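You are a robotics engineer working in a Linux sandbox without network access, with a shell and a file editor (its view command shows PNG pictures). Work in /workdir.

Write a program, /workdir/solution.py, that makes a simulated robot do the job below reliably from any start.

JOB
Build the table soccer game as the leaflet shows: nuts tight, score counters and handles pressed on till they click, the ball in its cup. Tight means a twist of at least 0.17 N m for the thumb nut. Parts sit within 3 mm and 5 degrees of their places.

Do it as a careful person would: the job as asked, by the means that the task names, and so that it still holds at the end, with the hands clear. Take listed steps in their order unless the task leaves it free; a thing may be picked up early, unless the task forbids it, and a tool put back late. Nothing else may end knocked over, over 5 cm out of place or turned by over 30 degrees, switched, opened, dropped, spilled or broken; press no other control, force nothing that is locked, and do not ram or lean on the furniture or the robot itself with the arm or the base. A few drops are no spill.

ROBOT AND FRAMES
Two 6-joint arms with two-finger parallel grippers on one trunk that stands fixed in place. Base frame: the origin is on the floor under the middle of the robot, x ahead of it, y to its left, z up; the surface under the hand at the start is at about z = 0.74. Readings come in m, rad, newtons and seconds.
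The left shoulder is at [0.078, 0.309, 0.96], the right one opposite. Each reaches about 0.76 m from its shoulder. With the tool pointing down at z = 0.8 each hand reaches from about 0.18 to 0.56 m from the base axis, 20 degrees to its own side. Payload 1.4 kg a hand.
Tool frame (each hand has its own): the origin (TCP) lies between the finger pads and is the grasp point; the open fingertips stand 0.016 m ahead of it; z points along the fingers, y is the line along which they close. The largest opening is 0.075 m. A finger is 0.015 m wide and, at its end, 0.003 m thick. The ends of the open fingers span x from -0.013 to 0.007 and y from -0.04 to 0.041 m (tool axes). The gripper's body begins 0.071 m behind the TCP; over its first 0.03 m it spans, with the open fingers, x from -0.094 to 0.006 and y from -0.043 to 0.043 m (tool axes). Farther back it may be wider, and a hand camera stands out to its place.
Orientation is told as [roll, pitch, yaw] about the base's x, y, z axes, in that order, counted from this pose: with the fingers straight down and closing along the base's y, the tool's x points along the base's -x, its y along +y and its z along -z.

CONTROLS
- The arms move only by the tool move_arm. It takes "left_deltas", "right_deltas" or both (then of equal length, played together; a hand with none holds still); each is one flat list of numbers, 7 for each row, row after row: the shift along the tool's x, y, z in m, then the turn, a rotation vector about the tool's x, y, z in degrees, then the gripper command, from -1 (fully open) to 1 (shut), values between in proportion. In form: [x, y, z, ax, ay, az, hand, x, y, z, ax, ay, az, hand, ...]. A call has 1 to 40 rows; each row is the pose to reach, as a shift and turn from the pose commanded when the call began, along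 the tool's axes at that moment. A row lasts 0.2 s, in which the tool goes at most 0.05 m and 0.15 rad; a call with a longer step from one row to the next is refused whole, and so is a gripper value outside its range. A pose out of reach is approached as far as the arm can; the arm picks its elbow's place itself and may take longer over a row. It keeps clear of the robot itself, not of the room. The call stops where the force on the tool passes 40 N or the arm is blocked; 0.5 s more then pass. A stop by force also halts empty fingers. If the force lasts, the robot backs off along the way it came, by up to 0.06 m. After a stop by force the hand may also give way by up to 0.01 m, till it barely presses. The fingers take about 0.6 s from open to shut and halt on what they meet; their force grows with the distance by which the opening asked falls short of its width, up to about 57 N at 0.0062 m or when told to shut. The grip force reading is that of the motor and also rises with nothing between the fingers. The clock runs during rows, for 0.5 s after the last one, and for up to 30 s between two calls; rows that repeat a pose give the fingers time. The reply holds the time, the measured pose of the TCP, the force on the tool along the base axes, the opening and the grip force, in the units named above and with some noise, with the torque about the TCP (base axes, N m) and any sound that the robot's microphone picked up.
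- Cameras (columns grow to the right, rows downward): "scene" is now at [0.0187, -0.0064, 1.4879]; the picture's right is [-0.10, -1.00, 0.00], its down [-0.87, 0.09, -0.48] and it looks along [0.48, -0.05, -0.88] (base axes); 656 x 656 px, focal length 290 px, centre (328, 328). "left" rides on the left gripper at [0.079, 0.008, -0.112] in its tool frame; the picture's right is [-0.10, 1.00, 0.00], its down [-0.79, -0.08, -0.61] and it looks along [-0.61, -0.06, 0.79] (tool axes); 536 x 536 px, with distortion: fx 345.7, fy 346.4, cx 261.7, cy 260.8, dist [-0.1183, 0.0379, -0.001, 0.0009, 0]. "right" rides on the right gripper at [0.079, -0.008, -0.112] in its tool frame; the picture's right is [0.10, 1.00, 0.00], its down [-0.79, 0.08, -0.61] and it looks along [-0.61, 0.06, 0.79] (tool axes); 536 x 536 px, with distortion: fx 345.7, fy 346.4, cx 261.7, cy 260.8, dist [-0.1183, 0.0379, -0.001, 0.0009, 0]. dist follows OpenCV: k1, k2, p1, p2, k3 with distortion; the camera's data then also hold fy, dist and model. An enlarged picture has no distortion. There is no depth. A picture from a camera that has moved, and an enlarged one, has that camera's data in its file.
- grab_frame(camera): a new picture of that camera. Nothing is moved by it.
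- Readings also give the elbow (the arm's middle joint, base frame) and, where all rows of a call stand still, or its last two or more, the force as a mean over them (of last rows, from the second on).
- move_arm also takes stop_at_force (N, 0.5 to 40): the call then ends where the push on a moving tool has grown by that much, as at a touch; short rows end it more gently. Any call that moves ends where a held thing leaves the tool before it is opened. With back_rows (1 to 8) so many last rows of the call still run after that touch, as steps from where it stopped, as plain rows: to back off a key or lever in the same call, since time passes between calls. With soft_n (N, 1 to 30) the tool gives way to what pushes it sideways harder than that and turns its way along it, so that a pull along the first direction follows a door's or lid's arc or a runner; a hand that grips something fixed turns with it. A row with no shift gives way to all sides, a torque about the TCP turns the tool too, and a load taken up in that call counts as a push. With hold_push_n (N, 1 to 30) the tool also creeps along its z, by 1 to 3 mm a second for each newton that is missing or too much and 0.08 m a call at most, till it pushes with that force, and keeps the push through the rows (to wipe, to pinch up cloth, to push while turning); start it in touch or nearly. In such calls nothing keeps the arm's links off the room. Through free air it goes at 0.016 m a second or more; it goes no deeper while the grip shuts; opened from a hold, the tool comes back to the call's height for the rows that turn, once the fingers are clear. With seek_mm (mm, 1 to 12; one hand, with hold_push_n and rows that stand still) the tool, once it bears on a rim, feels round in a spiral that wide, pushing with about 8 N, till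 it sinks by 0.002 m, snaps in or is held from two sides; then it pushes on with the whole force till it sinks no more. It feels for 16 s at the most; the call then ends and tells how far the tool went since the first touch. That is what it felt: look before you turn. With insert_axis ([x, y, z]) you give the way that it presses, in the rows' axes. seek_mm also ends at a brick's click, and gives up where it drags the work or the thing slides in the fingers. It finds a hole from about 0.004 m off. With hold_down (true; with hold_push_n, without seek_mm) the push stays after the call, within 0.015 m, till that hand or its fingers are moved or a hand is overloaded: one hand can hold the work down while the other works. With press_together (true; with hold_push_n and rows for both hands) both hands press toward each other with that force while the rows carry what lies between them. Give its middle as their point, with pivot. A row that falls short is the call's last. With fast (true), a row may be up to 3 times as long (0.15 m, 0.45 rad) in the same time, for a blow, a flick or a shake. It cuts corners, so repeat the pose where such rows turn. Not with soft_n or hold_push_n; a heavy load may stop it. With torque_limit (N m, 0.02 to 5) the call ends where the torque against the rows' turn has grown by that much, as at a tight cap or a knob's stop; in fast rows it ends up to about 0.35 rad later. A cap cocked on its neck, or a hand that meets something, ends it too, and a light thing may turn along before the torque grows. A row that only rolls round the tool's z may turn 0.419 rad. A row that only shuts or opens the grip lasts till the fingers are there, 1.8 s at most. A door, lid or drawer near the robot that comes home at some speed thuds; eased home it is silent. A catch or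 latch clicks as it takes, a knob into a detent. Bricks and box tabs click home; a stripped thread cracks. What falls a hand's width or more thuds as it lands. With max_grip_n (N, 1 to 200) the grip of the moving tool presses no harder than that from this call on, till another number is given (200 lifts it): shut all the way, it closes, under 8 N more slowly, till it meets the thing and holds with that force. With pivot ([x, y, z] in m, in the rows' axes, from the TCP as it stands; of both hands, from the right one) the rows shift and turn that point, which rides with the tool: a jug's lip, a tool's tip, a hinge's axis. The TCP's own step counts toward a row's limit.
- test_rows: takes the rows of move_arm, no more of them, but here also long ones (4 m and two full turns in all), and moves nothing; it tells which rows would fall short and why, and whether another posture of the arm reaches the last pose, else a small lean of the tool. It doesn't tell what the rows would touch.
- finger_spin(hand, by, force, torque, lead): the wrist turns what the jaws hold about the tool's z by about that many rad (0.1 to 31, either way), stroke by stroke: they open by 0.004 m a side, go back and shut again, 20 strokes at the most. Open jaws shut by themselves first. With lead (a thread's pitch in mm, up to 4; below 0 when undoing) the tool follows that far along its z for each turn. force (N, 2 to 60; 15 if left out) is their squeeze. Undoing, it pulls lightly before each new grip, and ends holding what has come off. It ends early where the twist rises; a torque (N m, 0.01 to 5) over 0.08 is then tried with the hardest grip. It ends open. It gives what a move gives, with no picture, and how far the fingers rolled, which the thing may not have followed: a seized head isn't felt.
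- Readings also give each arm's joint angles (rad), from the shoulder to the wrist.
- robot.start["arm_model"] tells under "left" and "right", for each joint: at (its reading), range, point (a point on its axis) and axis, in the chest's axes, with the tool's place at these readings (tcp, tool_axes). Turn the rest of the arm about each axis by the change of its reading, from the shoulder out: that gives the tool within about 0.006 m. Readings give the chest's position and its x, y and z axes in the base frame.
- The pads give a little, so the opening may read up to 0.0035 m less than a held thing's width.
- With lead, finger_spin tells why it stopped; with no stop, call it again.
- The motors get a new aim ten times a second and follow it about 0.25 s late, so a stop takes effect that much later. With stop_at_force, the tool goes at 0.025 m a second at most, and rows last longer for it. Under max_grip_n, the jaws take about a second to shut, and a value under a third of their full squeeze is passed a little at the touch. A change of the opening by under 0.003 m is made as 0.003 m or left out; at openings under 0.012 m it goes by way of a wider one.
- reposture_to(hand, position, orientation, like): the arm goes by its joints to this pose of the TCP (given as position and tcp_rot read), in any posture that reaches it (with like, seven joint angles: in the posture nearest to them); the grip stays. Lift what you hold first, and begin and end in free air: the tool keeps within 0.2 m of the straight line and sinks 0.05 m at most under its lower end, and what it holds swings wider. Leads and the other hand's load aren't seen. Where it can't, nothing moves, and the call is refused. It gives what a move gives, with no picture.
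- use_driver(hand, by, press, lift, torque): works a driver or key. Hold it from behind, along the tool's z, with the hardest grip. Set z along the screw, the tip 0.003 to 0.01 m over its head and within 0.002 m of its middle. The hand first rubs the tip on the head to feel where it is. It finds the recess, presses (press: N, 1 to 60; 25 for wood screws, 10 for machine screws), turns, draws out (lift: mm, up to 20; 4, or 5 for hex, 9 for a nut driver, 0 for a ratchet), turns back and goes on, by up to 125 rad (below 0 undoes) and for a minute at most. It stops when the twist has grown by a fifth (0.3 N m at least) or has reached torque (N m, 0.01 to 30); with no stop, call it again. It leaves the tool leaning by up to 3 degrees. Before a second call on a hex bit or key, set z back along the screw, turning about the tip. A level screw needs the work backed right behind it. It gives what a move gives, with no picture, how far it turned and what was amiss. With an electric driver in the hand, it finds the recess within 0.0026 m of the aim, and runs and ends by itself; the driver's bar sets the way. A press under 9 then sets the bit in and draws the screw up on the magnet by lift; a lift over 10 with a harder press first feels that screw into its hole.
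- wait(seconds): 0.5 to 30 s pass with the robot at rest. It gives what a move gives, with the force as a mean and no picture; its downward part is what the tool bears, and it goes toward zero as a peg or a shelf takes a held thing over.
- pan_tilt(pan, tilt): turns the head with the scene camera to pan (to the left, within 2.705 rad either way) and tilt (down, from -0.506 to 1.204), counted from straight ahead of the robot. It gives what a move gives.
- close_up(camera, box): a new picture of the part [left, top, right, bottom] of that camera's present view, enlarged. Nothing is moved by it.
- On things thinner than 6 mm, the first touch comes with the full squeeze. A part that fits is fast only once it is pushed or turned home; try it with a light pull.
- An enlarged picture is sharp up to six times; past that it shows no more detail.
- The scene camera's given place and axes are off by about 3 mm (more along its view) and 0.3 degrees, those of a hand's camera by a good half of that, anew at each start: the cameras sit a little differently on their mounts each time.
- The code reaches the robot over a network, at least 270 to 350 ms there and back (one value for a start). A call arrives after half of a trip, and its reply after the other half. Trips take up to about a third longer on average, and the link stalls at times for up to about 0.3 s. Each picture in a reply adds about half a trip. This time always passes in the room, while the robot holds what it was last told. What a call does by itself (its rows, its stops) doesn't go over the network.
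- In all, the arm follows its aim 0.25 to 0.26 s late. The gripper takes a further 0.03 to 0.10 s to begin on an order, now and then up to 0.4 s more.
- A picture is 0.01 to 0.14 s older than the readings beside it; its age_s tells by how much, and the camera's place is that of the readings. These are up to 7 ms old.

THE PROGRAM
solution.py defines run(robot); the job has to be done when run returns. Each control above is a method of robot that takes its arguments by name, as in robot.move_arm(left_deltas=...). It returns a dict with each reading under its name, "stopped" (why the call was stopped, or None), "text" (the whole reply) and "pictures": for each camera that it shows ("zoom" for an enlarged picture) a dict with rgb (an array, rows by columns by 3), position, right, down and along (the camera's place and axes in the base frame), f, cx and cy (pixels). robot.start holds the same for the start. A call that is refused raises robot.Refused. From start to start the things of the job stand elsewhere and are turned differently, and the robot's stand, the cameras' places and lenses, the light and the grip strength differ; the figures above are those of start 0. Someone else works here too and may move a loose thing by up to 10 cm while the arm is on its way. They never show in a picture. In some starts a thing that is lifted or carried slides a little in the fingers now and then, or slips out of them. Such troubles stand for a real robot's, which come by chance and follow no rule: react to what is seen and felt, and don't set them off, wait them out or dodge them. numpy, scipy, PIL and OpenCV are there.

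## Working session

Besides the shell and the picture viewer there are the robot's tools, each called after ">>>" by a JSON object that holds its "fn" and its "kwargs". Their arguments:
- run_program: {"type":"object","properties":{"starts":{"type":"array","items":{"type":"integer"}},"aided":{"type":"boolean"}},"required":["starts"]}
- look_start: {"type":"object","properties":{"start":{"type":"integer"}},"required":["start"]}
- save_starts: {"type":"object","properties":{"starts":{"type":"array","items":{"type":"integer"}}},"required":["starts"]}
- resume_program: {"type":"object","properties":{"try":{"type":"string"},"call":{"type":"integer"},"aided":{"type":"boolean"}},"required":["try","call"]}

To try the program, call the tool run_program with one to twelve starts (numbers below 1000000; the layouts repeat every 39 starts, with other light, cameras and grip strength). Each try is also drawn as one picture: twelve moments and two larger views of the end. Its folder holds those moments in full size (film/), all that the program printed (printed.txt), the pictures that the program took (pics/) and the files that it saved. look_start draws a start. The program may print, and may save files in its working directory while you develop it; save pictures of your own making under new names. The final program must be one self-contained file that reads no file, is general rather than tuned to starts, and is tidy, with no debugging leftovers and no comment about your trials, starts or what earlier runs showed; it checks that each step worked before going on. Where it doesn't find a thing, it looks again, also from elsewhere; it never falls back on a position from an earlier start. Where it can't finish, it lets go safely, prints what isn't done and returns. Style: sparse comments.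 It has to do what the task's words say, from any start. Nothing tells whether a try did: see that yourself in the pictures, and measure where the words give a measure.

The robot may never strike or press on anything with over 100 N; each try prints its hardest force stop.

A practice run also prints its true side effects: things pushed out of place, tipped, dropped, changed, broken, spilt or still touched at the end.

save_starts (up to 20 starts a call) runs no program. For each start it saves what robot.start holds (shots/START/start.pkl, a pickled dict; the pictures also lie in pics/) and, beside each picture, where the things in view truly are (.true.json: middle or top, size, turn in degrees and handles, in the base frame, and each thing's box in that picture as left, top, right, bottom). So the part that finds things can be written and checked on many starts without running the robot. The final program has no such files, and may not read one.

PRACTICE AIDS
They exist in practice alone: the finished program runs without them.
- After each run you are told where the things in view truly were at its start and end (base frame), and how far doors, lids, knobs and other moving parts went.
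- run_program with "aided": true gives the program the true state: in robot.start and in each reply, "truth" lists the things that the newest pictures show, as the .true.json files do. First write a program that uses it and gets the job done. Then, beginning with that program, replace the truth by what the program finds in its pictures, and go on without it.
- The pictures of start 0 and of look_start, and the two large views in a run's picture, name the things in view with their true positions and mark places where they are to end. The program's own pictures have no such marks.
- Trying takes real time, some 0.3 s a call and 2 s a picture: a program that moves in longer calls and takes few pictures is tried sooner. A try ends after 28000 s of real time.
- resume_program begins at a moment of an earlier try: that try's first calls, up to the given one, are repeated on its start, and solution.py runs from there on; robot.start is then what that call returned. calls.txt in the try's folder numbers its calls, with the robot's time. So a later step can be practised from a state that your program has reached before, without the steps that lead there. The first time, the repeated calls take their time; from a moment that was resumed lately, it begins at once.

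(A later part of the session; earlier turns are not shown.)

```bash
cd /workdir; cat src/f_calib.py src/g_find.py src/h_scene.py
```

```text
# ---------------------------------------------------------------- calibration

PRIOR = np.r_[rad([0.8, 0.9, 1.2, 2.8, 2.8, 2.8]), 0.0015, 0.0015, 0.003, rad([0.2, 0.2, 0.2, 0.35, 0.45]), 0.003, 0.002]
ERRORS = len(PRIOR)
PLAY = rad([0.15, 0.08, 0.08, 0.12, 0.15, 0.15])


def sensitivity(arm, q, B):
    """How a pose B that is seen from this posture shifts and turns with each of the arm's errors."""
    axes, at, T = links(arm.side, q + arm.bend(q))
    R, eye = B[:3, :3], T @ arm.eye
    E = eye[:3, :3].T

    def turns(about, centres):
        return np.c_[np.cross(about, B[:3, 3] - centres) @ R, about @ R]

    def shifts(along):
        return np.c_[along @ R, np.zeros((len(along), 3))]

    return np.r_[turns(axes, at), shifts(E), turns(E, eye[:3, 3]), turns(np.array([X, Y]), at[0]), shifts([Z, axes[4]])].T


class Calibration:
    """Each arm's joint offsets and camera mount, solved with the places of things that stand flat."""

    def __init__(self, arms):
        self.arms, self.places, self.sightings = list(arms), [], []
        self.spread = np.diag(np.tile(PRIOR, 2) ** 2)

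    def landmark(self, T):
        self.places.append(np.array([T[0, 3], T[1, 3], yaw_of(T)]))
        self.spread = np.pad(self.spread, (0, 3))
        return len(self.places) - 1

    def pose(self, mark):
        return flat(*self.places[mark])

    def linear(self, arm, q, B, mark):
        A = np.zeros((6, len(self.spread)))
        k = ERRORS * self.arms.index(arm)
        A[:, k:k + ERRORS] = sensitivity(arm, q, B)
        if mark is not None:
            m = 2 * ERRORS + 3 * mark
            A[:3, m:m + 2], A[3:, m + 2] = -B[:2, :3].T, -B[2, :3]
        J = A[:, k:k + 6] * PLAY
        return A, J @ J.T + loose(0.15, 0.03)

    def doubt(self, view, B, mark=None):
        """The covariance of the pose at which a thing at B will appear in this view."""
        A, noise = self.linear(view.arm, view.q, B, mark)
        return 2 * (A @ self.spread @ A.T + noise)

    def add(self, view, found, mark):
        self.sightings.append(dict(arm=view.arm, q=view.q, seen=inv(view.pose) @ found.pose,
                                   spread=4 * found.spread, mark=mark))
        for _ in range(4):
            x = np.concatenate([arm.errors for arm in self.arms] + self.places)
            H = np.diag(np.r_[np.tile(PRIOR, 2) ** -2.0, np.full(3 * len(self.places), 1e-2)])
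            b = H @ np.r_[np.tile(USUAL, 2) - x[:2 * ERRORS], np.zeros(3 * len(self.places))]
            for s in self.sightings:
                arm = s["arm"]
                if "A" not in s or np.abs(arm.errors - s["errors"]).max() > 0.004:
                    B = arm.pose_at(s["q"]) @ arm.eye @ s["seen"]
                    A, noise = self.linear(arm, s["q"], B, s["mark"])
                    s.update(A=A, W=np.linalg.inv(noise + s["spread"]), x=x, errors=arm.errors, new="A" not in s,
                             miss=gap(self.pose(s["mark"]), B))
                A, n = s["A"], len(s["x"])
                miss = s["miss"] + A @ (x[:n] - s["x"])
                W = s["W"] / (1 if s.pop("new", False) else 1 + miss @ s["W"] @ miss / 25)
                H[:n, :n] += A.T @ W @ A
                b[:n] -= A.T @ W @ miss
            self.spread = np.linalg.inv(H)
            step = self.spread @ b
            x = x + step
            self.arms[0].errors, self.arms[1].errors, places = np.split(x, [ERRORS, 2 * ERRORS])
            self.places = list(places.reshape(-1, 3))
            if np.abs(step).max() < 2e-4:
                break
# ---------------------------------------------------------------- finding things by colour

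class Chart:
    """The table from above: what some views agree on, apart from what known things cover in them.

    A base is a known thing that is searched like the table.
    """

    def __init__(self, views, known=(), base=None):
        self.views, self.known, self.base = views, known, base
        covers = [other for other in known if base is None or other[0] is not base.body]
        self.free = [view.open & ~view.shadow(covers) for view in views]
        self.layers = {}

    def layer(self, tint=None, level=0.0):
        """How much of each cell has this colour at this height; with no colour, how much is bare."""
        if (tint, level) not in self.layers:
            total, seen = np.zeros((2, *GRID), np.float32)
            for view, free in zip(self.views, self.free):
                weight = view.sharpness(GROUND[::5, ::5] + [2 * CELL, 2 * CELL, 0])
                weight = cv2.resize(np.float32(weight), GRID[::-1])
                total += weight * view.from_above((tint(view.image) if tint else view.bare) * free, level)
                seen += weight * view.from_above(free, level)
            self.layers[tint, level] = total / (seen + 0.02)
        return self.layers[tint, level]

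    def spot(self, kind, rests=None, least=0.4, count=6, floor=0.0):
        """Rough poses, the best first, at which a kind's colours show if it lies so high above the table."""
        found = []
        for rest in range(len(kind.rests)) if rests is None else rests:
            plans = [self.layer(tint, level + floor) for tint, level, _ in kind.stencils(rest, 0.0)]
            at = np.argwhere(sum(plans) > 0.5)
            if len(at) < 12:
                continue
            low, high = np.maximum(at.min(0) - 20, 0), at.max(0) + 20
            plans = [plan[low[0]:high[0], low[1]:high[1]] for plan in plans]
            yaws = kind.headings(rest)
            scores = np.array([sum(cv2.filter2D(plan, -1, stencil, borderType=cv2.BORDER_CONSTANT)
                                   for plan, (*_, stencil) in zip(plans, kind.stencils(rest, yaw))) for yaw in yaws])
            best = scores.max(0)
            for i, j in np.argwhere((best > least) & (best == cv2.dilate(best, np.ones((13, 13))))):
                pose = flat(*CELLS[low[0] + i, low[1] + j], yaws[scores[:, i, j].argmax()], TABLE + floor) @ kind.rests[rest]
                found.append((best[i, j], pose))
        return sorted(found, key=lambda f: -f[0])[:count]

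    def clearest(self, kind, T, count=3):
        P = put(T, kind.body.p[::7])
        worth = []
        for view, free in zip(self.views, self.free):
            u, v = np.int32(np.clip(view.pixels(P), -1, view.size)).T + 1
            worth.append(np.mean(np.pad(free, 1)[v, u] * view.sharpness(P)))
        return [i for i in np.argsort(worth)[::-1][:count] if worth[i] > 0.15 * max(worth)]

    def examine(self, kind, T):
        """The fitted pose, and from 0 to 1 how well edges and colour bear it out."""
        chosen = self.clearest(kind, T)
        spread = resting(T, 4, 6 * (kind.yaws > 1), *(7, 6) * bool(self.base))
        found = fit([self.views[i] for i in chosen], kind.body, T, spread, self.known, kind.tint)
        both = either = 1e-6
        for i in chosen:
            view = self.views[i]
            near = view.shadow([(kind.body, found.pose, 5 * MM)]) & self.free[i]
            own, tinted = view.shadow([(kind.paint, found.pose, 0)])[near], kind.patches[0][0](view.image[near])
            both, either = both + own @ tinted, either + np.maximum(own, tinted).sum()
        return found, both / either


def find_landmark(view, kind, others=()):
    """The case or the full rack, in a picture whose camera may be some degrees off."""
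    best = Fit(None)
    for _, T in Chart([view]).spot(kind, least=0.2, count=3):
        sight = T[:3, :3].T @ (T[:3, 3] - view.pose[:3, 3])
        spread = loose(4, 3.5)
        spread[:3, :3] += np.outer(sight, sight) * 0.04 ** 2
        found = fit([view], kind.body, T, spread, others, rounds=2)
        found = fit([view], kind.body, found.pose, spread / 2, others)
        best = max(best, found, key=lambda f: f.score * (f.count > 100))
        if best.score > 0.65:
            break
    return best


# ---------------------------------------------------------------- the scene

CRUISE = TABLE + 0.11
PARK = {"left": frame((0.28, 0.42, 0.97), DOWN), "right": frame((0.28, -0.42, 0.97), DOWN)}
REACH = np.minimum(*(norm(CELLS - base[:2], axis=2) for base in BASE.values()))
BLOCK = Body([box(-150, 150, -95, 95, -1, 58)], step=100)


def cells(P):
    return tuple(np.moveaxis(np.clip(np.rint((P[..., :2] - CORNER) / CELL).astype(int), 0, np.array(GRID) - 1), -1, 0))


def footprint(bodies):
    mask = np.zeros(GRID, np.uint8)
    for body, T, *_ in bodies:
        cv2.fillConvexPoly(mask, cv2.convexHull(np.int32((put(T, body.corners)[:, 1::-1] - CORNER[::-1]) / CELL + 0.5)), 1)
    return mask > 0


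def distance_from(mask):
    return cv2.distanceTransform(np.uint8(~mask), cv2.DIST_L2, 5) * CELL


class Thing:
    """A body whose pose is kept relative to what carries it: a hand, another thing or nothing."""

    def __init__(self, kind, pose, base=None):
        self.kind, self.body = kind, kind.body
        self.move(pose, base)
        self.faced, self.fast, self.doubts = kind not in (GOAL, HANDLE), False, 0

    def move(self, pose, base=None):
        self.base, self.local = base, pose if base is None else inv(base.pose) @ pose

    @property
    def pose(self):
        return self.local if self.base is None else self.base.pose @ self.local

    def box(self, margin=0.0):
        return put(self.pose, list(itertools.product(*zip(self.body.low - margin, self.body.high + margin))))


class Room:
    """What a hand or a part could run into, and the hand poses at which something went amiss."""

    def __init__(self, things, heights, misses):
        self.things, self.heights, self.misses = [(t.body, inv(t.pose), t.box(0.02)) for t in things], heights, misses
        self.points = np.concatenate([put(t.pose, t.body.p) for t in things])

    def around(self, body, T):
        """The clearance of a body, up to 0.02 m, from all but the table."""
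        P = put(T, np.r_[body.p, body.corners])
        tall = self.heights[cells(P)]
        least = np.min(P[:, 2] - TABLE - tall, initial=0.02, where=tall > 0)
        for other, back, bounds in self.things:
            near = P[np.all((P > bounds.min(0)) & (P < bounds.max(0)), 1)]
            if len(near):
                least = min(least, other.distance(put(back, near)).min())
        near = put(inv(T), self.points[self.points[:, 2] > P[:, 2].min() - 0.01])
        near = near[np.all((near > body.low - 0.02) & (near < body.high + 0.02), 1)]
        return min(least, body.distance(near).min()) if len(near) else least


class Scene:
    """What is known of the table, and the ways to move over it and learn more."""

    def __init__(self, robot):
        self.arms = self.left, self.right = Arm(robot, "left"), Arm(robot, "right")
        self.calibration = Calibration(self.arms)
        self.things, self.album, self.misses = [], [], []
        self.table = CELLS[..., 0] > 0.15
        self.heights = np.float32((CELLS[..., 0] > 0.7) | (CELLS[..., 1] > 0.52)) * 0.22

    def other(self, arm):
        return self.right if arm is self.left else self.left

    def bodies(self, *but):
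        return [(thing.body, thing.pose, 2 * MM) for thing in self.things if thing not in but]

    def room(self, *but):
        return Room([thing for thing in self.things if thing not in but], self.heights, self.misses)

    def look(self, arm, points=None):
        picture = arm.snap(points)
        screens = [(hand_at(round(arm.width / MM), False), arm.pose, 2 * MM), *self.other(arm).bulk()]
        view = View(picture, arm.pose @ arm.eye, screens, self.bodies(), self.table, arm.shade)
        view.arm, view.q, arm.shade = arm, arm.q, view.shade
        return view

    def headroom(self, T, points):
        """How far these points of the tool stay above the cruising height and above all that is tall."""
        P = put(T, points)
        return (P[:, 2] - np.maximum(CRUISE, TABLE + self.heights[cells(P)] + 0.02)).min()

    def load(self, arm):
        """What a hand should be holding, if anything."""
        return next((thing for thing in self.things if thing.base is arm), None)

    def travel(self, arm, T, rest=2, alone=True):
        """Up, across and down to a pose; if alone, with the other arm out of the way."""
        def raised(T):
            return arm.lifted(T, max(extra - self.headroom(T, points), 0))

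        if alone:
            self.park(self.other(arm))
        load, points = self.load(arm), np.r_[arm.hand.corners, arm.hand.p[::3]]
        if load:
            points = np.r_[points, put(load.local, load.body.p[::5])]
        for extra in (0, 0.04):
            if not arm.exact:
                arm.glide(raised(arm.pose))
                arm.anchor()
            A, A2, B2 = arm.pose, raised(arm.pose), raised(T)
            path = arm.paced([arm.reading_for(raised(arm.pose_at(q))) for q in np.linspace(*map(arm.reading_for, (A2, B2)), 12)])
            if norm(gap(A, A2)) > 0.003:
                path = arm.line(A, A2) + path
            if norm(gap(T, B2)) > 0.003:
                path += arm.line(B2, T)
            if arm.follow(path, rest=rest):
                return
            if load and not arm.holding():
                raise Trouble(f"the {load.kind.name} was dropped")
        raise Trouble("a move was cut short")

    def park(self, arm):
        if norm(gap(arm.pose, PARK[arm.side])[:3]) > 0.05:
            self.travel(arm, PARK[arm.side], 0, False)

    def nearest(self, point):
        return sorted(self.arms, key=lambda arm: norm(BASE[arm.side] - point) + 0.2 * norm(arm.pose[:3, 3] - point))

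    def overlook(self, point, distance, count=1, arms=None, slants=(0, 15, 30, 45, 55)):
        """Takes an empty hand to look at a point, from so many sides."""
        views = []
        for arm in arms or self.nearest(point):
            for T in arm.viewpoints(point, distance, slants):
                apart = all(norm((T @ arm.eye - view.pose)[:3, 3]) > 0.4 * distance for view in views)
                if len(views) < count and apart and self.headroom(T, hand_at(75).corners) > -0.015:
                    arm.opening = OPEN
                    self.travel(arm, T)
                    views.append(self.look(arm))
            if views:
                return views
        raise Trouble("a place cannot be looked at")

    # ------------------------------------------------------------ the first survey

    def discover(self, arm, kind, places):
        """Looks for a landmark from here, and then over each of these places."""
        for place in [None, *places]:
            view = self.overlook(np.array([*place, TABLE]), 0.36, 1, [arm], (15, 30))[0] if place else self.look(arm)
            self.album.append(view)
            found = find_landmark(view, kind)
            if found.score > 0.6 and found.count > 250:
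                thing = Thing(kind, found.pose)
                thing.mark = self.calibration.landmark(found.pose)
                self.things.append(thing)
                self.sighted(view, found, thing)
                return thing
        raise Trouble(f"the {kind.name} was not found")

    def sighted(self, view, found, landmark):
        self.calibration.add(view, found, landmark.mark)
        for thing in self.things:
            thing.move(self.calibration.pose(thing.mark))
        for view in self.album:
            view.pose = view.arm.pose_at(view.q) @ view.arm.eye

    def calibrate(self, arm, count):
        """Looks at the landmarks from the postures that tell most about the arm's errors."""
        calibration, done = self.calibration, []
        for _ in range(count):
            offers = []
            for thing, (distance, x) in itertools.product(self.things, ((0.25, -0.08), (0.3, 0.04), (0.38, 0), (0.45, 0))):
                for T in arm.viewpoints(thing.pose[:3, 3] + [x, 0, 0.03], distance, (0, 20, 40, 55), range(-180, 180, 30)):
                    q = arm.reading_for(T)
                    if self.headroom(T, arm.hand.corners) > 0.03 and all(np.abs(q - p).max() > 0.35 for p in done):
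                        A, noise = calibration.linear(arm, q, thing.pose, thing.mark)
                        news = np.linalg.solve(noise + loose(0.3, 0.1), A @ calibration.spread @ A.T)
                        offers.append((np.linalg.slogdet(np.eye(6) + news)[1] - 0.6 * np.abs(q - arm.q).max(), T, thing))
            if not offers:
                return
            _, T, thing = max(offers, key=lambda offer: offer[0])
            self.travel(arm, T)
            done.append(arm.q)
            view = self.look(arm)
            self.album.append(view)
            found = fit([view], thing.body, thing.pose, calibration.doubt(view, thing.pose, thing.mark))
            if found.score < 0.62:
                found = max(found, find_landmark(view, thing.kind), key=lambda f: f.score)
            if found.score > 0.6 and found.count > 150:
                self.sighted(view, found, thing)

    def sweep(self, arm, wanted, most, before=(), distance=0.31):
        """Yields views that between them cover the wanted cells, as far as this arm can see them."""
        def covered(eye):
            q = put(inv(eye), P)
            far, (x, y) = norm(q, axis=1), q[:, :2].T / np.abs(q[:, 2])
            shown = (q[:, 2] > 0) & (np.abs(x) < 0.7) & (y > -0.72) & (y < -0.08) & (far < 0.47) & (eye[2, 3] - TABLE > 0.62 * far)
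            q = put(back, P[shown])
            shown[shown] = BLOCK.inside(q) | ~BLOCK.hides(q, put(back, eye[:3, 3]), 0)
            return shown

        P, back = GROUND[::8, ::8][wanted[::8, ::8]], inv(self.case.pose)
        enough = min(12, 0.15 * len(P))
        for view in before:
            P = P[~covered(view.pose)]
        targets = np.unique(np.round(P / 0.1), axis=0) * [0.1, 0.1, 0] + Z * TABLE
        T = np.array([T for p in targets for T in arm.viewpoints(p, distance, (5, 25, 40), range(-180, 180, 45))
                      if self.headroom(T, arm.hand.corners) > 0.01])
        covers = np.array([covered(t @ arm.eye) for t in T])
        for _ in range(most if len(T) else 0):
            best = np.argmax(covers.sum(1) / (1.5 + np.abs(joints(arm.side, T) - arm.q).max(1)))
            if covers[best].sum() <= enough:
                return
            arm.opening = OPEN
            self.travel(arm, T[best])
            covers = covers[:, ~covers[best]]
            yield self.look(arm)

    def survey(self):
        wanted = self.table & (REACH < 0.76) & (np.abs(CELLS[..., 1]) < 0.62)
        self.park(self.left)
        self.case = self.discover(self.right, CASE, [(0.45, -0.15), (0.45, -0.35), (0.45, 0)])
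        self.calibrate(self.right, 7)
        self.album += self.sweep(self.right, wanted & (CELLS[..., 1] < 0), 8, self.album)
        self.park(self.right)
        rack = self.discover(self.left, FULL_RACK, [(0.42, 0.42), (0.58, 0.42), (0.45, 0.2)])
        self.calibrate(self.left, 9)
        self.album += self.sweep(self.left, wanted, 8, self.album)
        self.rack = Thing(RACK, rack.pose)
        self.things = [self.case, self.rack]
        self.things += [Thing(kind, rack.pose @ frame(np.array([x, 0, 45]) * MM), self.rack) for kind, x in zip(RODS, RACKED)]
        chart = Chart(self.album, self.bodies())
        self.map_table(chart)
        self.collect(chart, LOOSE, [0])
        self.map_heights(chart)

    def map_table(self, chart):
        clear = cv2.morphologyEx(np.uint8(chart.layer() > 0.7), cv2.MORPH_OPEN, np.ones((7, 7)))
        taken = footprint(self.bodies())
        labels = cv2.connectedComponents(clear | (distance_from(taken) < 0.015), connectivity=4)[1]
        top = np.isin(labels, labels[taken]) & (clear > 0)
        self.table = cv2.fillConvexPoly(np.zeros(GRID, np.uint8), cv2.convexHull(np.argwhere(top)[:, ::-1].copy()), 1) > 0

    def map_heights(self, chart):
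        """Carves the space over unexplained cells wherever a view looked through it at the bare table."""
        x, y = np.moveaxis(CELLS, -1, 0)
        margins = (x > 0.64) & (y > -0.45) | (x > 0.28) & (y > self.rack.pose[1, 3])
        solid = margins & (chart.layer() < 0.4) & (distance_from(footprint(self.bodies())) > 0.03)
        through = [cv2.erode(np.uint8(view.bare & free), np.ones((5, 5))) for view, free in zip(chart.views, chart.free)]
        heights = np.zeros(GRID, np.float32)
        for level in np.arange(0.02, 0.25, 0.02):
            for view, mask in zip(chart.views, through):
                if view.pose[2, 3] > TABLE + level + 0.03:
                    ahead = (GROUND + Z * level - view.pose[:3, 3]) @ view.pose[:3, 2] > 0.03
                    solid &= ~(ahead & (view.from_above(mask, level) > 0.9))
            heights[cv2.morphologyEx(np.uint8(solid), cv2.MORPH_OPEN, np.ones((5, 5))) > 0] = level + 0.02
        self.heights = cv2.dilate(heights, np.ones((7, 7)))

    def collect(self, chart, wanted, rests=None, floors=(0.0,)):
        """Adds, of each kind, up to so many things that the chart shows and that are not yet known."""
        offers, added, base = [], [], chart.base
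        allowed = distance_from(footprint([(base.body, base.pose)]) if base else self.table) < 0.01
        for (kind, count), floor in itertools.product(wanted.items(), floors):
            spots = [spot for spot in chart.spot(kind, rests, count=100, floor=floor) if allowed[cells(spot[1][:3, 3])]]
            for likeness, T in spots[:count + (3 if base else 14)]:
                found, overlap = chart.examine(kind, T)
                if found.score > (0.45 if base else 0.3) and overlap > 0.5:
                    offers.append((likeness * found.score * overlap, Thing(kind, found.pose if base else kind.settled(found.pose), base)))
        for worth, thing in sorted(offers, key=lambda offer: -offer[0]):
            own = footprint([(thing.body, thing.pose)])
            shared = (own & footprint([(t.body, t.pose) for t in added])).sum() / own.sum()
            if worth > 0.12 and shared < 0.25 and sum(t.kind is thing.kind for t in added) < wanted[thing.kind]:
                added.append(thing)
                log("found", thing.kind.name, thing.pose[:2, 3] * 1000, round(np.degrees(yaw_of(thing.pose))), round(worth, 2))
        self.things += added
        return added
```

```bash
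cd /workdir; cat src/i_plan.py
```

```text
# ---------------------------------------------------------------- choosing grips and stopovers

class Hop:
    """One carry: the hand, its pose on the thing, the openings at either end, and where the thing goes.

    stop counts among the stopovers and is negative at the end of the way; cost is that of the whole way.
    """

    def __init__(self, arm, grasp, width, openings, pose, stop, cost):
        self.arm, self.grasp, self.width, self.openings = arm, grasp, width, openings
        self.pose, self.stop, self.cost = pose, stop, cost


def tilt_of(T):
    return np.degrees(np.arccos(np.clip(-T[..., 2, 2], -1, 1)))


def efforts(arms, kind, poses):
    """For each pose of a thing, and each arm and grip in turn: how awkward that is, or inf."""
    costs = np.full((len(poses), len(arms), len(kind.grasps)), np.inf, np.float32)
    lowest = np.array([put(G, hand_at(round(width / MM) + 6).corners) for G, width in zip(kind.grasps, kind.widths)])
    attitudes, group = np.unique(np.round(poses[:, 2], 4) + 0.0, axis=0, return_inverse=True)
    for k, up in enumerate(attitudes):
        askew = np.abs(kind.grasps[:, :3, 1] @ up[:3])
        usable = np.flatnonzero((askew < 0.3) & ((lowest @ up[:3]).min(1) + up[3] > TABLE + 1.2 * MM))
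        rows = np.flatnonzero(group.ravel() == k)
        for part in np.array_split(rows, 1 + len(rows) * len(usable) // 30000):
            W = poses[part, None] @ kind.grasps[usable]
            for a, arm in enumerate(arms):
                slack = arm.slack(W)
                cost = kind.costs[usable] + 40 * askew[usable] ** 2 + (tilt_of(W) / 35) ** 2 + 1.2 * np.exp(-np.maximum(slack, 0) / 0.07)
                costs[part[:, None], a, usable] = np.where((slack > 0.035) & roomy(arm.side, W), cost, np.inf)
    return costs.reshape(len(poses), -1)


def widest(room, W, width):
    """The opening with which the hand fits round a thing here, and what the lack of space and earlier misses cost."""
    misses = sum(norm(W[:3, 3] - M[:3, 3]) < 0.025 and norm(W[:3, :3] - M[:3, :3]) < 0.4 for M in room.misses)
    for margin, cost in ((16, 0), (10, 0.4), (6, 1)):
        opening = min(round(width / MM) + margin, 75)
        clear = room.around(hand_at(opening), W)
        if clear > 1.5 * MM:
            return opening * MM, cost + 0.5 * (clear < 4 * MM) + 1.2 * misses
    return None, np.inf


def route(arms, room, thing, ends, stops=None, there=None):
    """The first carry on the easiest way to one of the ends, or None.

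    ends: poses and their costs. stops: poses to set it down in on the way, those it then lies in, and their costs.
    Costs are given for each pose, or for each pose and grip. there: the room at the ends, if it differs.
    """
    kind, count = thing.kind, len(ends[0])
    stops = stops or (np.zeros((0, 4, 4)), np.zeros((0, 4, 4)), np.zeros(0))
    start = thing.pose if thing.base else kind.settled(thing.pose)
    places = np.r_[[start], stops[1]], np.r_[ends[0], stops[0]]
    take, give = costs = [efforts(arms, kind, poses) for poses in places]
    give.T[:, :count] += np.transpose(ends[1])
    give.T[:, count:] += np.transpose(stops[2])
    finals, openings = places[1][:count, None] @ kind.grasps, {}
    for _ in range(1000):
        value = np.r_[np.zeros(count), np.full(len(stops[2]), np.inf)].astype(np.float32)
        for _ in range(5 if len(stops[2]) else 1):
            onward = give + value[:, None]
            total = take + onward.min(0) + 2
            value[count:] = total[1:].min(1)
        if np.isinf(total[0].min()):
            return None
        chain, at = [], 0
        while not chain or at > 0:
            grip = total[at].argmin()
            to = onward[:, grip].argmin()
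            chain += [(0, at, grip), (1, to, grip)]
            at = to - count + 1
        worse = 0
        for key in chain:
            if key not in openings:
                side, node, grip = key
                g = grip % len(kind.grasps)
                W = places[side][node] @ kind.grasps[g]
                opening, extra = widest(side and there or room, W, kind.widths[g])
                alike = np.argwhere(np.abs(finals - W).max((2, 3)) < 1e-6) if side and node < count else [(node, g)]
                for (n, g), a in itertools.product(alike, range(len(arms))):
                    openings[side, n, a * len(kind.grasps) + g] = opening
                    costs[side][n, a * len(kind.grasps) + g] += extra
                worse += extra
        if not worse:
            _, to, grip = chain[1]
            a, g = divmod(grip, len(kind.grasps))
            log("route", kind.name, len(chain) // 2, "hops", round(float(total[0].min()), 1), arms[a].side, len(openings), "checks", places[1][to][:2, 3] * 1000,
                "tilts", tilt_of(start @ kind.grasps[g]).round(), tilt_of(places[1][to] @ kind.grasps[g]).round())
            return Hop(arms[a], kind.grasps[g], kind.widths[g], [openings[key] for key in chain[:2]], places[1][to], to - count, total[0].min())


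def free_spots(kind, taken):
    """Ways to set a thing down clear of the taken cells: as placed, as it then lies, and how cramped."""
    space, rng = distance_from(taken), np.random.default_rng(0)
    P = GROUND[48:190:6, 70:440:6].reshape(-1, 3)
    P = P[space[cells(P)] > 0.015]
    outline = kind.body.p[::max(len(kind.body.p) // 60, 1)]
    placed = np.array([flat(0, 0, rad(yaw), 0) @ poise for yaw in range(0, 360, 15) for poise in kind.poises])
    lying = np.array([shifted(kind.settled(T), -Z * TABLE) for T in placed])
    way, at = rng.integers(len(placed), size=20000), rng.integers(len(P), size=20000)
    clear = space[cells(np.array([put(T, outline) for T in lying])[way] + P[at, None])].min(1)
    best = np.argsort(-np.minimum(clear, 0.04) - 0.025 * rng.random(len(clear)))[:160000 // len(kind.grasps)]
    best = best[clear[best] > 0.012]
    placed, lying = placed[way[best]], lying[way[best]]
    placed[:, :3, 3] += P[at[best]]
    lying[:, :3, 3] += P[at[best]]
    return placed, lying, np.maximum(0.04 - clear[best], 0) * 40 + 3 * norm(placed[:, 2, :3] - lying[:, 2, :3], axis=1)


def touching(point, way, attitudes):
    """The poses, with these attitudes, in which the tip of the shut fingers meets a face that looks against the way."""
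    corners = box(-12, 2, -3, 3, 16, 16)[0] * MM @ np.transpose(attitudes, (0, 2, 1))
    depths = corners @ way
    deepest = depths.max(1, keepdims=True)
    weights = np.exp((depths - deepest) / 0.002)
    contact = np.sum(corners * weights[..., None], 1) / weights.sum(1, keepdims=True)
    poses = np.tile(np.eye(4), (len(attitudes), 1, 1))
    poses[:, :3, :3], poses[:, :3, 3] = attitudes, point - contact - way * (deepest - contact @ way[:, None])
    return poses


def leaning(toward, swings, tilts):
    """Attitudes of the tool that point down and toward a level direction, at every roll."""
    return [turn(Z * swing) @ turn(np.cross(toward, Z) * tilt) @ turn(Z * roll) @ DOWN
            for tilt in rad(tilts) for swing in rad(swings) for roll in rad(range(0, 360, 15))]


def underside(poses, body):
    return (poses[..., 2, :3] @ body.corners.T).min(-1) + poses[..., 2, 3] - TABLE


def poke(arm, room, point, way):
    """The pose in which shut fingers can push hardest on a face that looks against the way, and how hard."""
    hand = hand_at(0)
    if abs(way[2]) > 0.5:
        attitudes = leaning(X, range(0, 360, 60), (1, 8, 15))
    else:
        attitudes = leaning(way, (-25, -12, 0, 12, 25), (42, 50, 58, 66, 75))
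    poses = touching(point, way, attitudes)
    poses = poses[(arm.slack(poses) > 0.08) & roomy(arm.side, poses) & (underside(poses, hand) > 0.02)]
    for force, T in sorted(((arm.strength(T, way), T) for T in poses), key=lambda offer: -offer[0] - 5 * (offer[1][:3, 2] @ way)):
        back = shifted(T, -0.02 * way)
        if arm.slack(back) > 0.05 and min(room.around(hand, shifted(T, -0.004 * way)), room.around(hand, back)) > 0.0025:
            return T, force
    return None, 0.0


def stroke(arms, room, centre):
    """The arm that can turn a nut farthest clockwise in one grip, and its poses about the nut's middle."""
    best = 1, None, None
    for arm, tilt in itertools.product(arms, (0, -7, 7, -14, 14, 21)):
        grasp = grasps((0, 0, 0), Y, 24.6, 2.5, tilts=[tilt])[0][0]
        poses = np.array([frame(R=turn(-Z * a)) @ grasp for a in rad(range(0, 360, 6))])
        W = frame(centre) @ poses
        fine = (arm.slack(W) > 0.06) & roomy(arm.side, W)
        if rad(6 * fine.sum() - 2 * abs(tilt)) > best[0]:
            fine[fine] = [room.around(hand_at(42), T) > 0.002 for T in W[fine]]
            order = np.roll(np.arange(len(fine)), -fine.argmin())
            for run in np.split(order, np.flatnonzero(~fine[order])):
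                best = max(best, (rad(6 * len(run) - 2 * abs(tilt)), arm, poses[run[1:]]), key=lambda offer: offer[0])
    return best[1:]


def tow(arms, room, thing, fixed, taken):
    """A way to drag a thing under shut fingers to where it is easier to grip: the arm, its pose and the shift.

    The thing keeps off the fixed cells, and if it can off the taken ones.
    """
    kind, T, hand = thing.kind, thing.kind.settled(thing.pose), hand_at(0)
    shifts = np.array([turn(Z * a)[:, 0] * far for a in rad(range(0, 360, 12)) for far in np.arange(0.03, 0.22, 0.02)])
    ends = np.array([shifted(T, d) for d in shifts])
    swept = cells(put(T, kind.body.p[::max(len(kind.body.p) // 80, 1)]) + np.linspace(0.15, 1, 12)[:, None, None, None] * shifts[:, None])
    clear = distance_from(taken)[swept].min(2)
    beyond = np.maximum(REACH[cells(ends[:, :3, 3])] - 0.52, 0)
    costs = np.minimum(efforts(arms, kind, ends).min(1), 5) + 15 * beyond + 6 * norm(shifts, axis=1)
    costs += 50 * np.maximum(0.03 - clear[-1], 0) + 6 * np.mean(clear < 0.004, 0) + 100 * fixed[swept].any((0, 2))
    long = kind.body.high * np.eye(3)[kind.body.high.argmax()]
    middle = put(T, (kind.body.low + kind.body.high) / 2)
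    middle[2] = put(T, kind.body.corners)[:, 2].max()
    offers = []
    for arm, share in itertools.product(arms, (0, -0.4, 0.4, -0.8, 0.8) if long.max() > 0.025 else (0,)):
        point = middle + T[:3, :3] @ long * share * [1, 1, 0]
        poses = touching(point, -Z, leaning(unit((point - BASE[arm.side]) * [1, 1, 0]), (-30, -15, 0, 15, 30), range(15, 68, 6)))
        for W in poses[(arm.slack(poses) > 0.03) & (underside(poses, hand) > middle[2] - TABLE - 0.003)]:
            offers.append((1.5 * abs(share) + tilt_of(W) / 40 + 0.03 / arm.slack(W), arm, W))
    offers = (offer for offer in sorted(offers, key=lambda offer: offer[0]) if room.around(hand, offer[2]) > 0.004)
    best = 50, None
    for extra, arm, W in itertools.islice(offers, 60):
        for i in np.argsort(costs)[:40]:
            end = shifted(W, shifts[i])
            if costs[i] + extra < best[0] and arm.slack(end) > 0.05 and roomy(arm.side, end) and all(
                    room.around(hand, shifted(W, shifts[i] * t)) > 0.003 for t in (1, 0.75, 0.5, 0.25)):
                best = costs[i] + extra, (arm, W, shifts[i])
    return best[1]
```

```bash
cd /workdir; cat src/j_hands.py
```

```text
# ---------------------------------------------------------------- handling things

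def hollow(kind, view, T, end, others):
    """Whether the goal's side or the handle's end that faces the camera is the open one; None if it is hidden."""
    if kind is GOAL:
        P = np.array([(15 * end, y, z) for y in range(-16, 17, 2) for z in range(-18, -3)])
    else:
        P = lathe([(31 * end, r) for r in (1, 1.7, 2.4, 3, 5.5, 6.2, 7)], axis=1).reshape(-1, 3)
    P = put(T, P * MM)
    if view.shows(P, others).mean() < 0.9:
        return None
    rg, gb, light = ratios(view.sample(view.pixels(P)))
    if kind is GOAL:
        return np.median(rg + gb) > 0.2 * np.percentile(light, 90) / np.percentile(light, 20)
    return np.percentile(light[:64], 20) < 0.68 * np.median(light[64:])


class Hands(Scene):
    """Finding, taking, carrying and setting down."""

    def taken(self, *but):
        return footprint(self.bodies(*but)) | ~self.table | (self.heights > 0)

    def measure(self, thing, views, spread, T=None):
        """Fits a thing's pose. Its apparent size, which blur and shadows falsify, counts for little."""
        T = thing.pose if T is None else T
        ray = T[:3, :3].T @ (T[:3, 3] - views[0].pose[:3, 3]) * 0.35 * MM / thing.kind.radius
        wide = spread + np.pad(np.outer(ray, ray), (0, 3))
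        others = self.bodies(thing)
        found = fit(views, thing.body, T, wide, others, thing.kind.tint, 0.4)
        likeness, found.shown = views[0].likeness(thing.kind, found.pose, others)
        edges, found.score = found.score, np.sqrt(found.score * min(likeness / 0.7, 1))
        found.pose = nudge(T, spread @ np.linalg.solve(wide, gap(T, found.pose)))
        log("  fit", thing.kind.name, mmd(gap(T, found.pose)), round(found.score, 2), '=', round(edges, 2), round(likeness, 2), round(found.count))
        return found

    def check(self, thing, views):
        """Whether a thing at rest shows about where it should; its pose is then corrected."""
        racked = thing.kind in RODS and thing.base is not None and thing.pose[2, 2] > 0.7
        for mm in (2.5, 8):
            spread = resting(thing.pose, mm, mm * (thing.kind.yaws > 1) * min(0.04 / thing.kind.radius, 1), 1.2)
            found = self.measure(thing, views, spread + racked * loose(0, [0, 2 * mm, 0]))
            if found.score > max(0.58 - 0.08 * thing.doubts, 0.42):
                roll = gap(thing.pose, found.pose)[4] * racked
                thing.move(nudge(found.pose, [0, 0, 0, 0, -roll, 0]), thing.base)
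                return True
        return False

    def hunt(self, kind, around):
        """Searches ever farther from a point for a thing of this kind that is not yet known."""
        for radius in (0.05, 0.14, 0.3, 1.5):
            wanted = (norm(CELLS - around[:2], axis=2) < radius) & (distance_from(self.table) < 0.02) & (REACH < 0.8)
            bases = [(base, floors) for base, floors in ((self.case, (0.015, 0.025, 0.06, 0.07)), (self.rack, (0.01, 0.05)))
                     if (wanted & footprint([(base.body, base.pose)])).any()]
            views = []
            for arm in self.nearest(around):
                for view in self.sweep(arm, wanted, 10, views, 0.25 if radius < 0.1 else 0.31):
                    views.append(view)
                    for base, floors in [(None, (0.0,)), *bases]:
                        for thing in self.collect(Chart(views[-3:], self.bodies(), base), {kind: 1}, floors=floors):
                            if base is None or self.locate(thing):
                                return thing
                            self.things.remove(thing)
        raise Trouble(f"a {kind.name} was not found")

    def locate(self, thing):
        """Measures from two sides a thing that may lie at any height and slant. False if it does not show."""
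        views = self.overlook(thing.pose[:3, 3], 0.24, 2)
        found = self.measure(thing, views, resting(thing.pose, 6, 4 * (thing.kind.yaws > 1), 8, 8))
        if found.score > 0.5:
            thing.move(found.pose, thing.base)
        return found.score > 0.5

    def recover(self, thing):
        """Forgets a thing that is not where it was thought to be, and finds it again."""
        if thing is not self.case and not thing.fast:
            self.things.remove(thing)
            self.hunt(thing.kind, thing.pose[:3, 3]).doubts = thing.doubts + 1

    def find_case(self):
        case = self.case
        for distance in (0.3, 0.4, 0.45):
            views = self.overlook(case.pose[:3, 3], distance)
            best = self.measure(case, views, resting(case.pose, 8, 4))
            if best.score < 0.72:
                best = max(best, find_landmark(views[0], CASE), key=lambda found: found.score)
            if best.score > 0.55:
                return case.move(CASE.settled(best.pose))
        raise Trouble("the case was not found")

    def face(self, thing):
        """Looks from the side to learn which way round a goal or a handle lies."""
        axis, middle, room = int(thing.kind is HANDLE), thing.pose[:3, 3], self.room()
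        yaws = np.degrees(np.arctan2(*thing.pose[1::-1, axis])) + np.array([0, -20, 20, -40, 40])
        offers = [(arm, T) for distance in (0.22, 0.3) for arm in self.nearest(middle)
                  for T in arm.viewpoints(middle, distance, (45, 55), np.r_[yaws, yaws + 180])]
        offers = ((arm, T) for arm, T in offers if room.around(hand_at(75), T) > 0.015 and self.headroom(T, hand_at(75).corners) > -0.07)
        for arm, T in itertools.islice(offers, 0, 30, 5):
            arm.opening = OPEN
            self.travel(arm, T)
            view = self.look(arm, thing.box(0.015))
            if not self.check(thing, [view]):
                break
            end = np.sign(put(inv(thing.pose), view.pose[:3, 3])[axis])
            opened = hollow(thing.kind, view, thing.pose, end, self.bodies(thing))
            log("  face", thing.kind.name, end, opened)
            if opened is not None:
                thing.move(thing.pose @ frame(R=HALF["z"]) if opened == (end > 0) else thing.pose, thing.base)
                thing.faced = True
                return
        self.recover(thing)

    def take(self, thing, hop):
        """Grips a thing. False if it lay elsewhere than thought, so that the grip has to be chosen anew."""
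        arm, planned = hop.arm, thing.pose
        arm.opening = OPEN
        self.travel(arm, arm.lifted(planned @ hop.grasp, 0.06))
        if not self.check(thing, [self.look(arm, thing.box(0.02))]):
            self.misses.append(planned @ hop.grasp)
            self.recover(thing)
            return False
        if norm(thing.box() - put(planned, put(inv(thing.pose), thing.box())), axis=1).max() > 0.008:
            return False
        arm.opening = hop.openings[0]
        play, rise = (arm.opening - hop.width) / 2, put(thing.pose, thing.body.corners)[:, 2].max() + 0.003
        rise = max(rise - put(thing.pose @ hop.grasp, hand_at(75).corners)[:, 2].min(), 0.008)
        arm.glide(arm.lifted(thing.pose @ hop.grasp, rise + 0.009), 0.7, rest=0)
        bias = np.zeros(3)
        for _ in range(6):
            W = shifted(thing.pose @ hop.grasp, Z * rise)
            arm.peck(shifted(W, -bias), -Z)
            bias += 0.8 * (arm.pose - W)[:3, 3]
            self.check(thing, [self.look(arm, thing.box(0.01))])
            miss = gap(shifted(thing.pose @ hop.grasp, Z * rise), arm.pose)
            log("  hover", mmd(miss))
            if abs(miss[1]) < max(play - 0.002, 0.0008) and norm(miss[[0, 2]]) < 0.004:
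                break
        W = thing.pose @ hop.grasp
        arm.peck(shifted(W, Z * rise - bias), -Z, rise)
        log("  at grasp", mmd(gap(W, arm.pose)))
        if arm.pose[2, 3] - W[2, 3] < 0.004:
            arm.shut(max_grip_n=thing.kind.squeeze)
            log("  width", arm.width * 1000, hop.width * 1000, mmd(gap(W, arm.pose)))
            if hop.width - 0.005 < arm.width < hop.width + 0.0035:
                slid = gap(np.eye(4), inv(arm.pose) @ W) * [1, 0, 1, 0, 1, 0]
                thing.move(arm.pose @ nudge(np.eye(4), slid) @ inv(hop.grasp), arm)
                thing.gripped, thing.doubts = thing.local, 0
                return True
        thing.doubts += 1
        self.misses.append(W)
        self.let_go(arm, hop.openings[0])
        return False

    def let_go(self, arm, opening):
        arm.relax()
        arm.grip(opening)
        arm.glide(arm.lifted(arm.pose, 0.035), 0.4, rest=0)

    def feel(self, thing, views):
        """Measures how a thing sits in the hand."""
        arm = thing.base
        pinch = inv(thing.gripped) @ frame(PAD)
        J = np.kron(np.eye(2), pinch[:3, :3])
        J[:3, 3:] = np.cross(np.eye(3), pinch[:3, 3]) @ pinch[:3, :3]
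        near, far = (J @ loose([mm, 1, mm], [0.7, degrees, 1]) @ J.T for mm, degrees in ((1.5, 1.5), (5, 6)))
        found = self.measure(thing, views, near, arm.pose @ thing.gripped)
        if found.score < 0.7:
            slipped = self.measure(thing, views, far)
            if slipped.score > found.score + 0.06:
                found, thing.gripped = slipped, inv(arm.pose) @ slipped.pose
        if found.score > 0.45:
            thing.move(found.pose, arm)

    def lay(self, thing, pose, opening):
        arm = thing.base
        self.travel(arm, arm.lifted(pose @ inv(thing.local), 0.02))
        if arm.width < 0.002:
            raise Trouble(f"the {thing.kind.name} was dropped")
        self.feel(thing, [self.look(arm, thing.box(0.005))])
        arm.glide(shifted(pose @ inv(thing.local), -Z * 0.003), 0.25, free=False)
        log("  laid", mmd(gap(pose, thing.pose)))
        thing.move(thing.kind.settled(thing.pose))
        self.let_go(arm, opening)

    def put_down(self, thing):
        """Lays the thing in a hand on a free spot nearby, as low as the fingers allow."""
        arm, room = thing.base, self.room(thing)
        placed, _, costs = free_spots(thing.kind, self.taken(thing))
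        rises = np.maximum(-underside(placed @ inv(thing.local), arm.hand), 0)
        placed[:, 2, 3] += rises
        W = placed @ inv(thing.local)
        costs = costs + tilt_of(W) / 20 + 3 * norm((W - arm.pose)[:, :3, 3], axis=1) + 300 * rises
        for i in np.argsort(costs):
            if arm.slack(W[i]) > 0.05 and roomy(arm.side, W[i]):
                opening = widest(room, W[i], arm.width)[0]
                if opening:
                    return self.lay(thing, placed[i], opening)
        raise Trouble(f"there is no room for the {thing.kind.name}")

    def regroup(self):
        """Frees the hands after a mishap, and looks for what may have moved."""
        for arm in self.arms:
            if self.load(arm) is None and self.headroom(arm.pose, arm.hand.corners) < -0.01:
                self.let_go(arm, arm.opening)
        for arm in self.arms:
            thing = self.load(arm)
            if thing and arm.holding():
                self.put_down(thing)
            elif thing:
                self.recover(thing)
        for thing in self.things:
            thing.doubts = min(thing.doubts, 3)
        self.find_case()

    def haul(self, arm, poses, force):
        """Drags what the hand bears on; what the load holds back is added to the commands."""
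        arm.ramp(arm.aim + arm.effort(arm.q, force))
        for T in poses:
            if not arm.ramp(arm.reading_for(T) + arm.aim - arm.q, 3):
                break
        arm.relax()

    def fetch(self, thing):
        """Drags a thing that no hand can grip where it lies."""
        fixed = footprint([(t.body, t.pose) for t in self.things if t.kind in (CASE, RACK, RING)]) | (distance_from(self.table) > 0.02)
        plan = tow(self.arms, self.room(thing), thing, fixed, self.taken(thing))
        if plan is None:
            return False
        (arm, W, shift), planned = plan, thing.pose
        log("tow", thing.kind.name, arm.side, W[:3, 3] * 1000, tilt_of(W).round(), shift * 1000)
        arm.opening = 0
        self.travel(arm, arm.lifted(W, 0.03))
        self.check(thing, [self.look(arm, thing.box(0.02))])
        W = shifted(W, (thing.pose - planned)[:3, 3])
        arm.glide(shifted(W, -Z * MM), 0.2, free=False)
        aims = arm.bear(arm.line(W, shifted(W, shift), 0.2), 2 * unit(shift) - 5 * Z)
        arm.ramp(aims[0], 6)
        arm.send(aims + aims[-1:])
        log("  towed", mmd(gap(shifted(W, shift), arm.pose)))
        thing.move(shifted(thing.pose, (arm.pose - W)[:3, 3] * [1, 1, 0]))
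        self.let_go(arm, 0)
        self.recover(thing)
        return True

    # ------------------------------------------------------------ fitting parts into the case

    def sight(self, arm, thing):
        """Measures the case, and a thing in the hand, in the same pictures."""
        views = [self.look(arm), self.look(arm, thing.box(0.02))]
        for mm in (1.5, 8):
            found = self.measure(self.case, views, loose(mm, [0.4, 0.4, mm / 3]))
            if found.score > 0.72:
                self.case.move(found.pose)
                break
        if found.score < 0.4 and found.shown > 0.25:
            raise Trouble("the case is not where it was")
        if thing.base is arm and arm.width > 0.002:
            self.feel(thing, views[::-1])
        return views

    def enter(self, thing, seat, local):
        """Lines the thing in the hand up with a seat, and pecks at it till it has found its way in."""
        def peck(aside, depth):
            W = shifted(self.case.pose @ local, aside) @ inv(thing.local)
            arm.peck(shifted(W, -bias), way, depth)
            miss = (arm.pose - W)[:3, 3]
            bias[:] += 0.3 * (miss - way * (miss @ way)) if depth else 0.7 * miss
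            self.sight(arm, thing)
            off = (thing.pose - self.case.pose @ local)[:3, 3]
            log("  peck", round(depth * 1000), "sunk", round((off @ way + seat.depth) * 1000, 1), "track", miss * 1000, "off", mmd(gap(self.case.pose @ local, thing.pose)))
            return off @ way + seat.depth, norm((off - way * (off @ way)) @ (self.case.pose @ seat.local)[:3, :3] / seat.leeway[:3] / MM)

        arm, bias, way = thing.base, np.zeros(3), self.case.pose[:3, :3] @ seat.way
        self.sight(arm, thing)
        for _ in range(3):
            if arm.width < 0.002 or peck(-way * (seat.depth + 0.003), 0)[1] < 0.8:
                break
        for attempt in range(14):
            if arm.width < 0.002:
                return False
            aside = MM * np.sqrt(max(attempt - 2, 0)) * 0.9 * turn(way * 2.4 * attempt) @ self.case.pose[:3, 0]
            sunk, astray = peck(aside - way * seat.depth, seat.catch + 0.004)
            if sunk > seat.catch and astray < (2 if seat.depth else 0.8):
                return True
        return False

    def slide(self, thing, seat, local):
        """Slides the thing in the hand on to its place, and shakes it where it sticks. False if it stays stuck."""
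        arm, bias, way = thing.base, np.zeros(3), self.case.pose[:3, :3] @ seat.way
        for attempt in range(6):
            miss = (thing.pose - self.case.pose @ local)[:3, 3]
            log("  slide", round(-miss @ way * 1000, 1), mmd(gap(self.case.pose @ local, thing.pose)))
            home = -miss @ way < seat.spare + 0.0003 * (attempt - 1)
            if home or attempt == 5 or arm.width < 0.002:
                return home
            bias += 0.7 * (miss - way * (miss @ way)) * (attempt > 0)
            W = self.case.pose @ local @ inv(thing.local)
            aims = arm.leading(arm.line(arm.pose, shifted(W, -bias), 0.12))
            push = arm.effort(arm.q, way * (attempt + 1) * (0.7 - 0.6 * way[2]))
            shake = [RUN_UP * 0.3 * attempt * np.array([1, 0, 0, 0, 1, 1]) * s for s in (1, 1, -1, -1, 1, 1, -1, -1, 0) if attempt > 1]
            arm.send(aims + [aims[-1] + push + s for s in shake + [0, 0]])
            if (W - arm.pose)[:3, 3] @ way > seat.spare:
                self.sight(arm, thing)

    def press(self, loads, limit):
        """Pushes ever harder with each arm along its way, up to a limit. True once something clicks."""
        starts, first = {arm: arm.pose for arm in loads}, next(iter(loads))
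        clicks = first.clicks
        for force in np.r_[1, 2, 4, np.arange(6, limit, 3), limit, limit]:
            moved = np.array([(arm.pose - starts[arm])[:3, 3] for arm in loads])
            ways = np.array(list(loads.values()))
            if first.clicks > clicks or norm(np.cross(moved, ways), axis=1).max() > 0.012 or norm(moved, axis=1).max() > 0.03:
                break
            closed = np.mean(np.sum(moved * ways, 1))
            postures = {arm: arm.reading_for(shifted(starts[arm], way * closed)) for arm, way in loads.items()}
            aims = {arm: q + arm.effort(q, loads[arm] * force) for arm, q in postures.items()}
            rows = 2 + int(max(np.abs(aim - arm.aim).max() for arm, aim in aims.items()) / 0.03)
            if not drive({arm: [*np.linspace(arm.aim, aim, rows + 1)[1:], aim] for arm, aim in aims.items()}):
                break
            log("  press", round(force, 1), [((arm.pose - starts[arm])[:3, 3] * 1000, arm.reply[arm.side + "_contact_force"]) for arm in loads])
        else:
            if first.clicks == clicks and len(loads) == 1 and limit < 30:
                first.send([first.aim] * 15, hold_push_n=30)
                first.anchor()
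        drive({arm: list(np.linspace(arm.aim, arm.q, 7)[1:]) for arm in loads})
        return first.clicks > clicks
```

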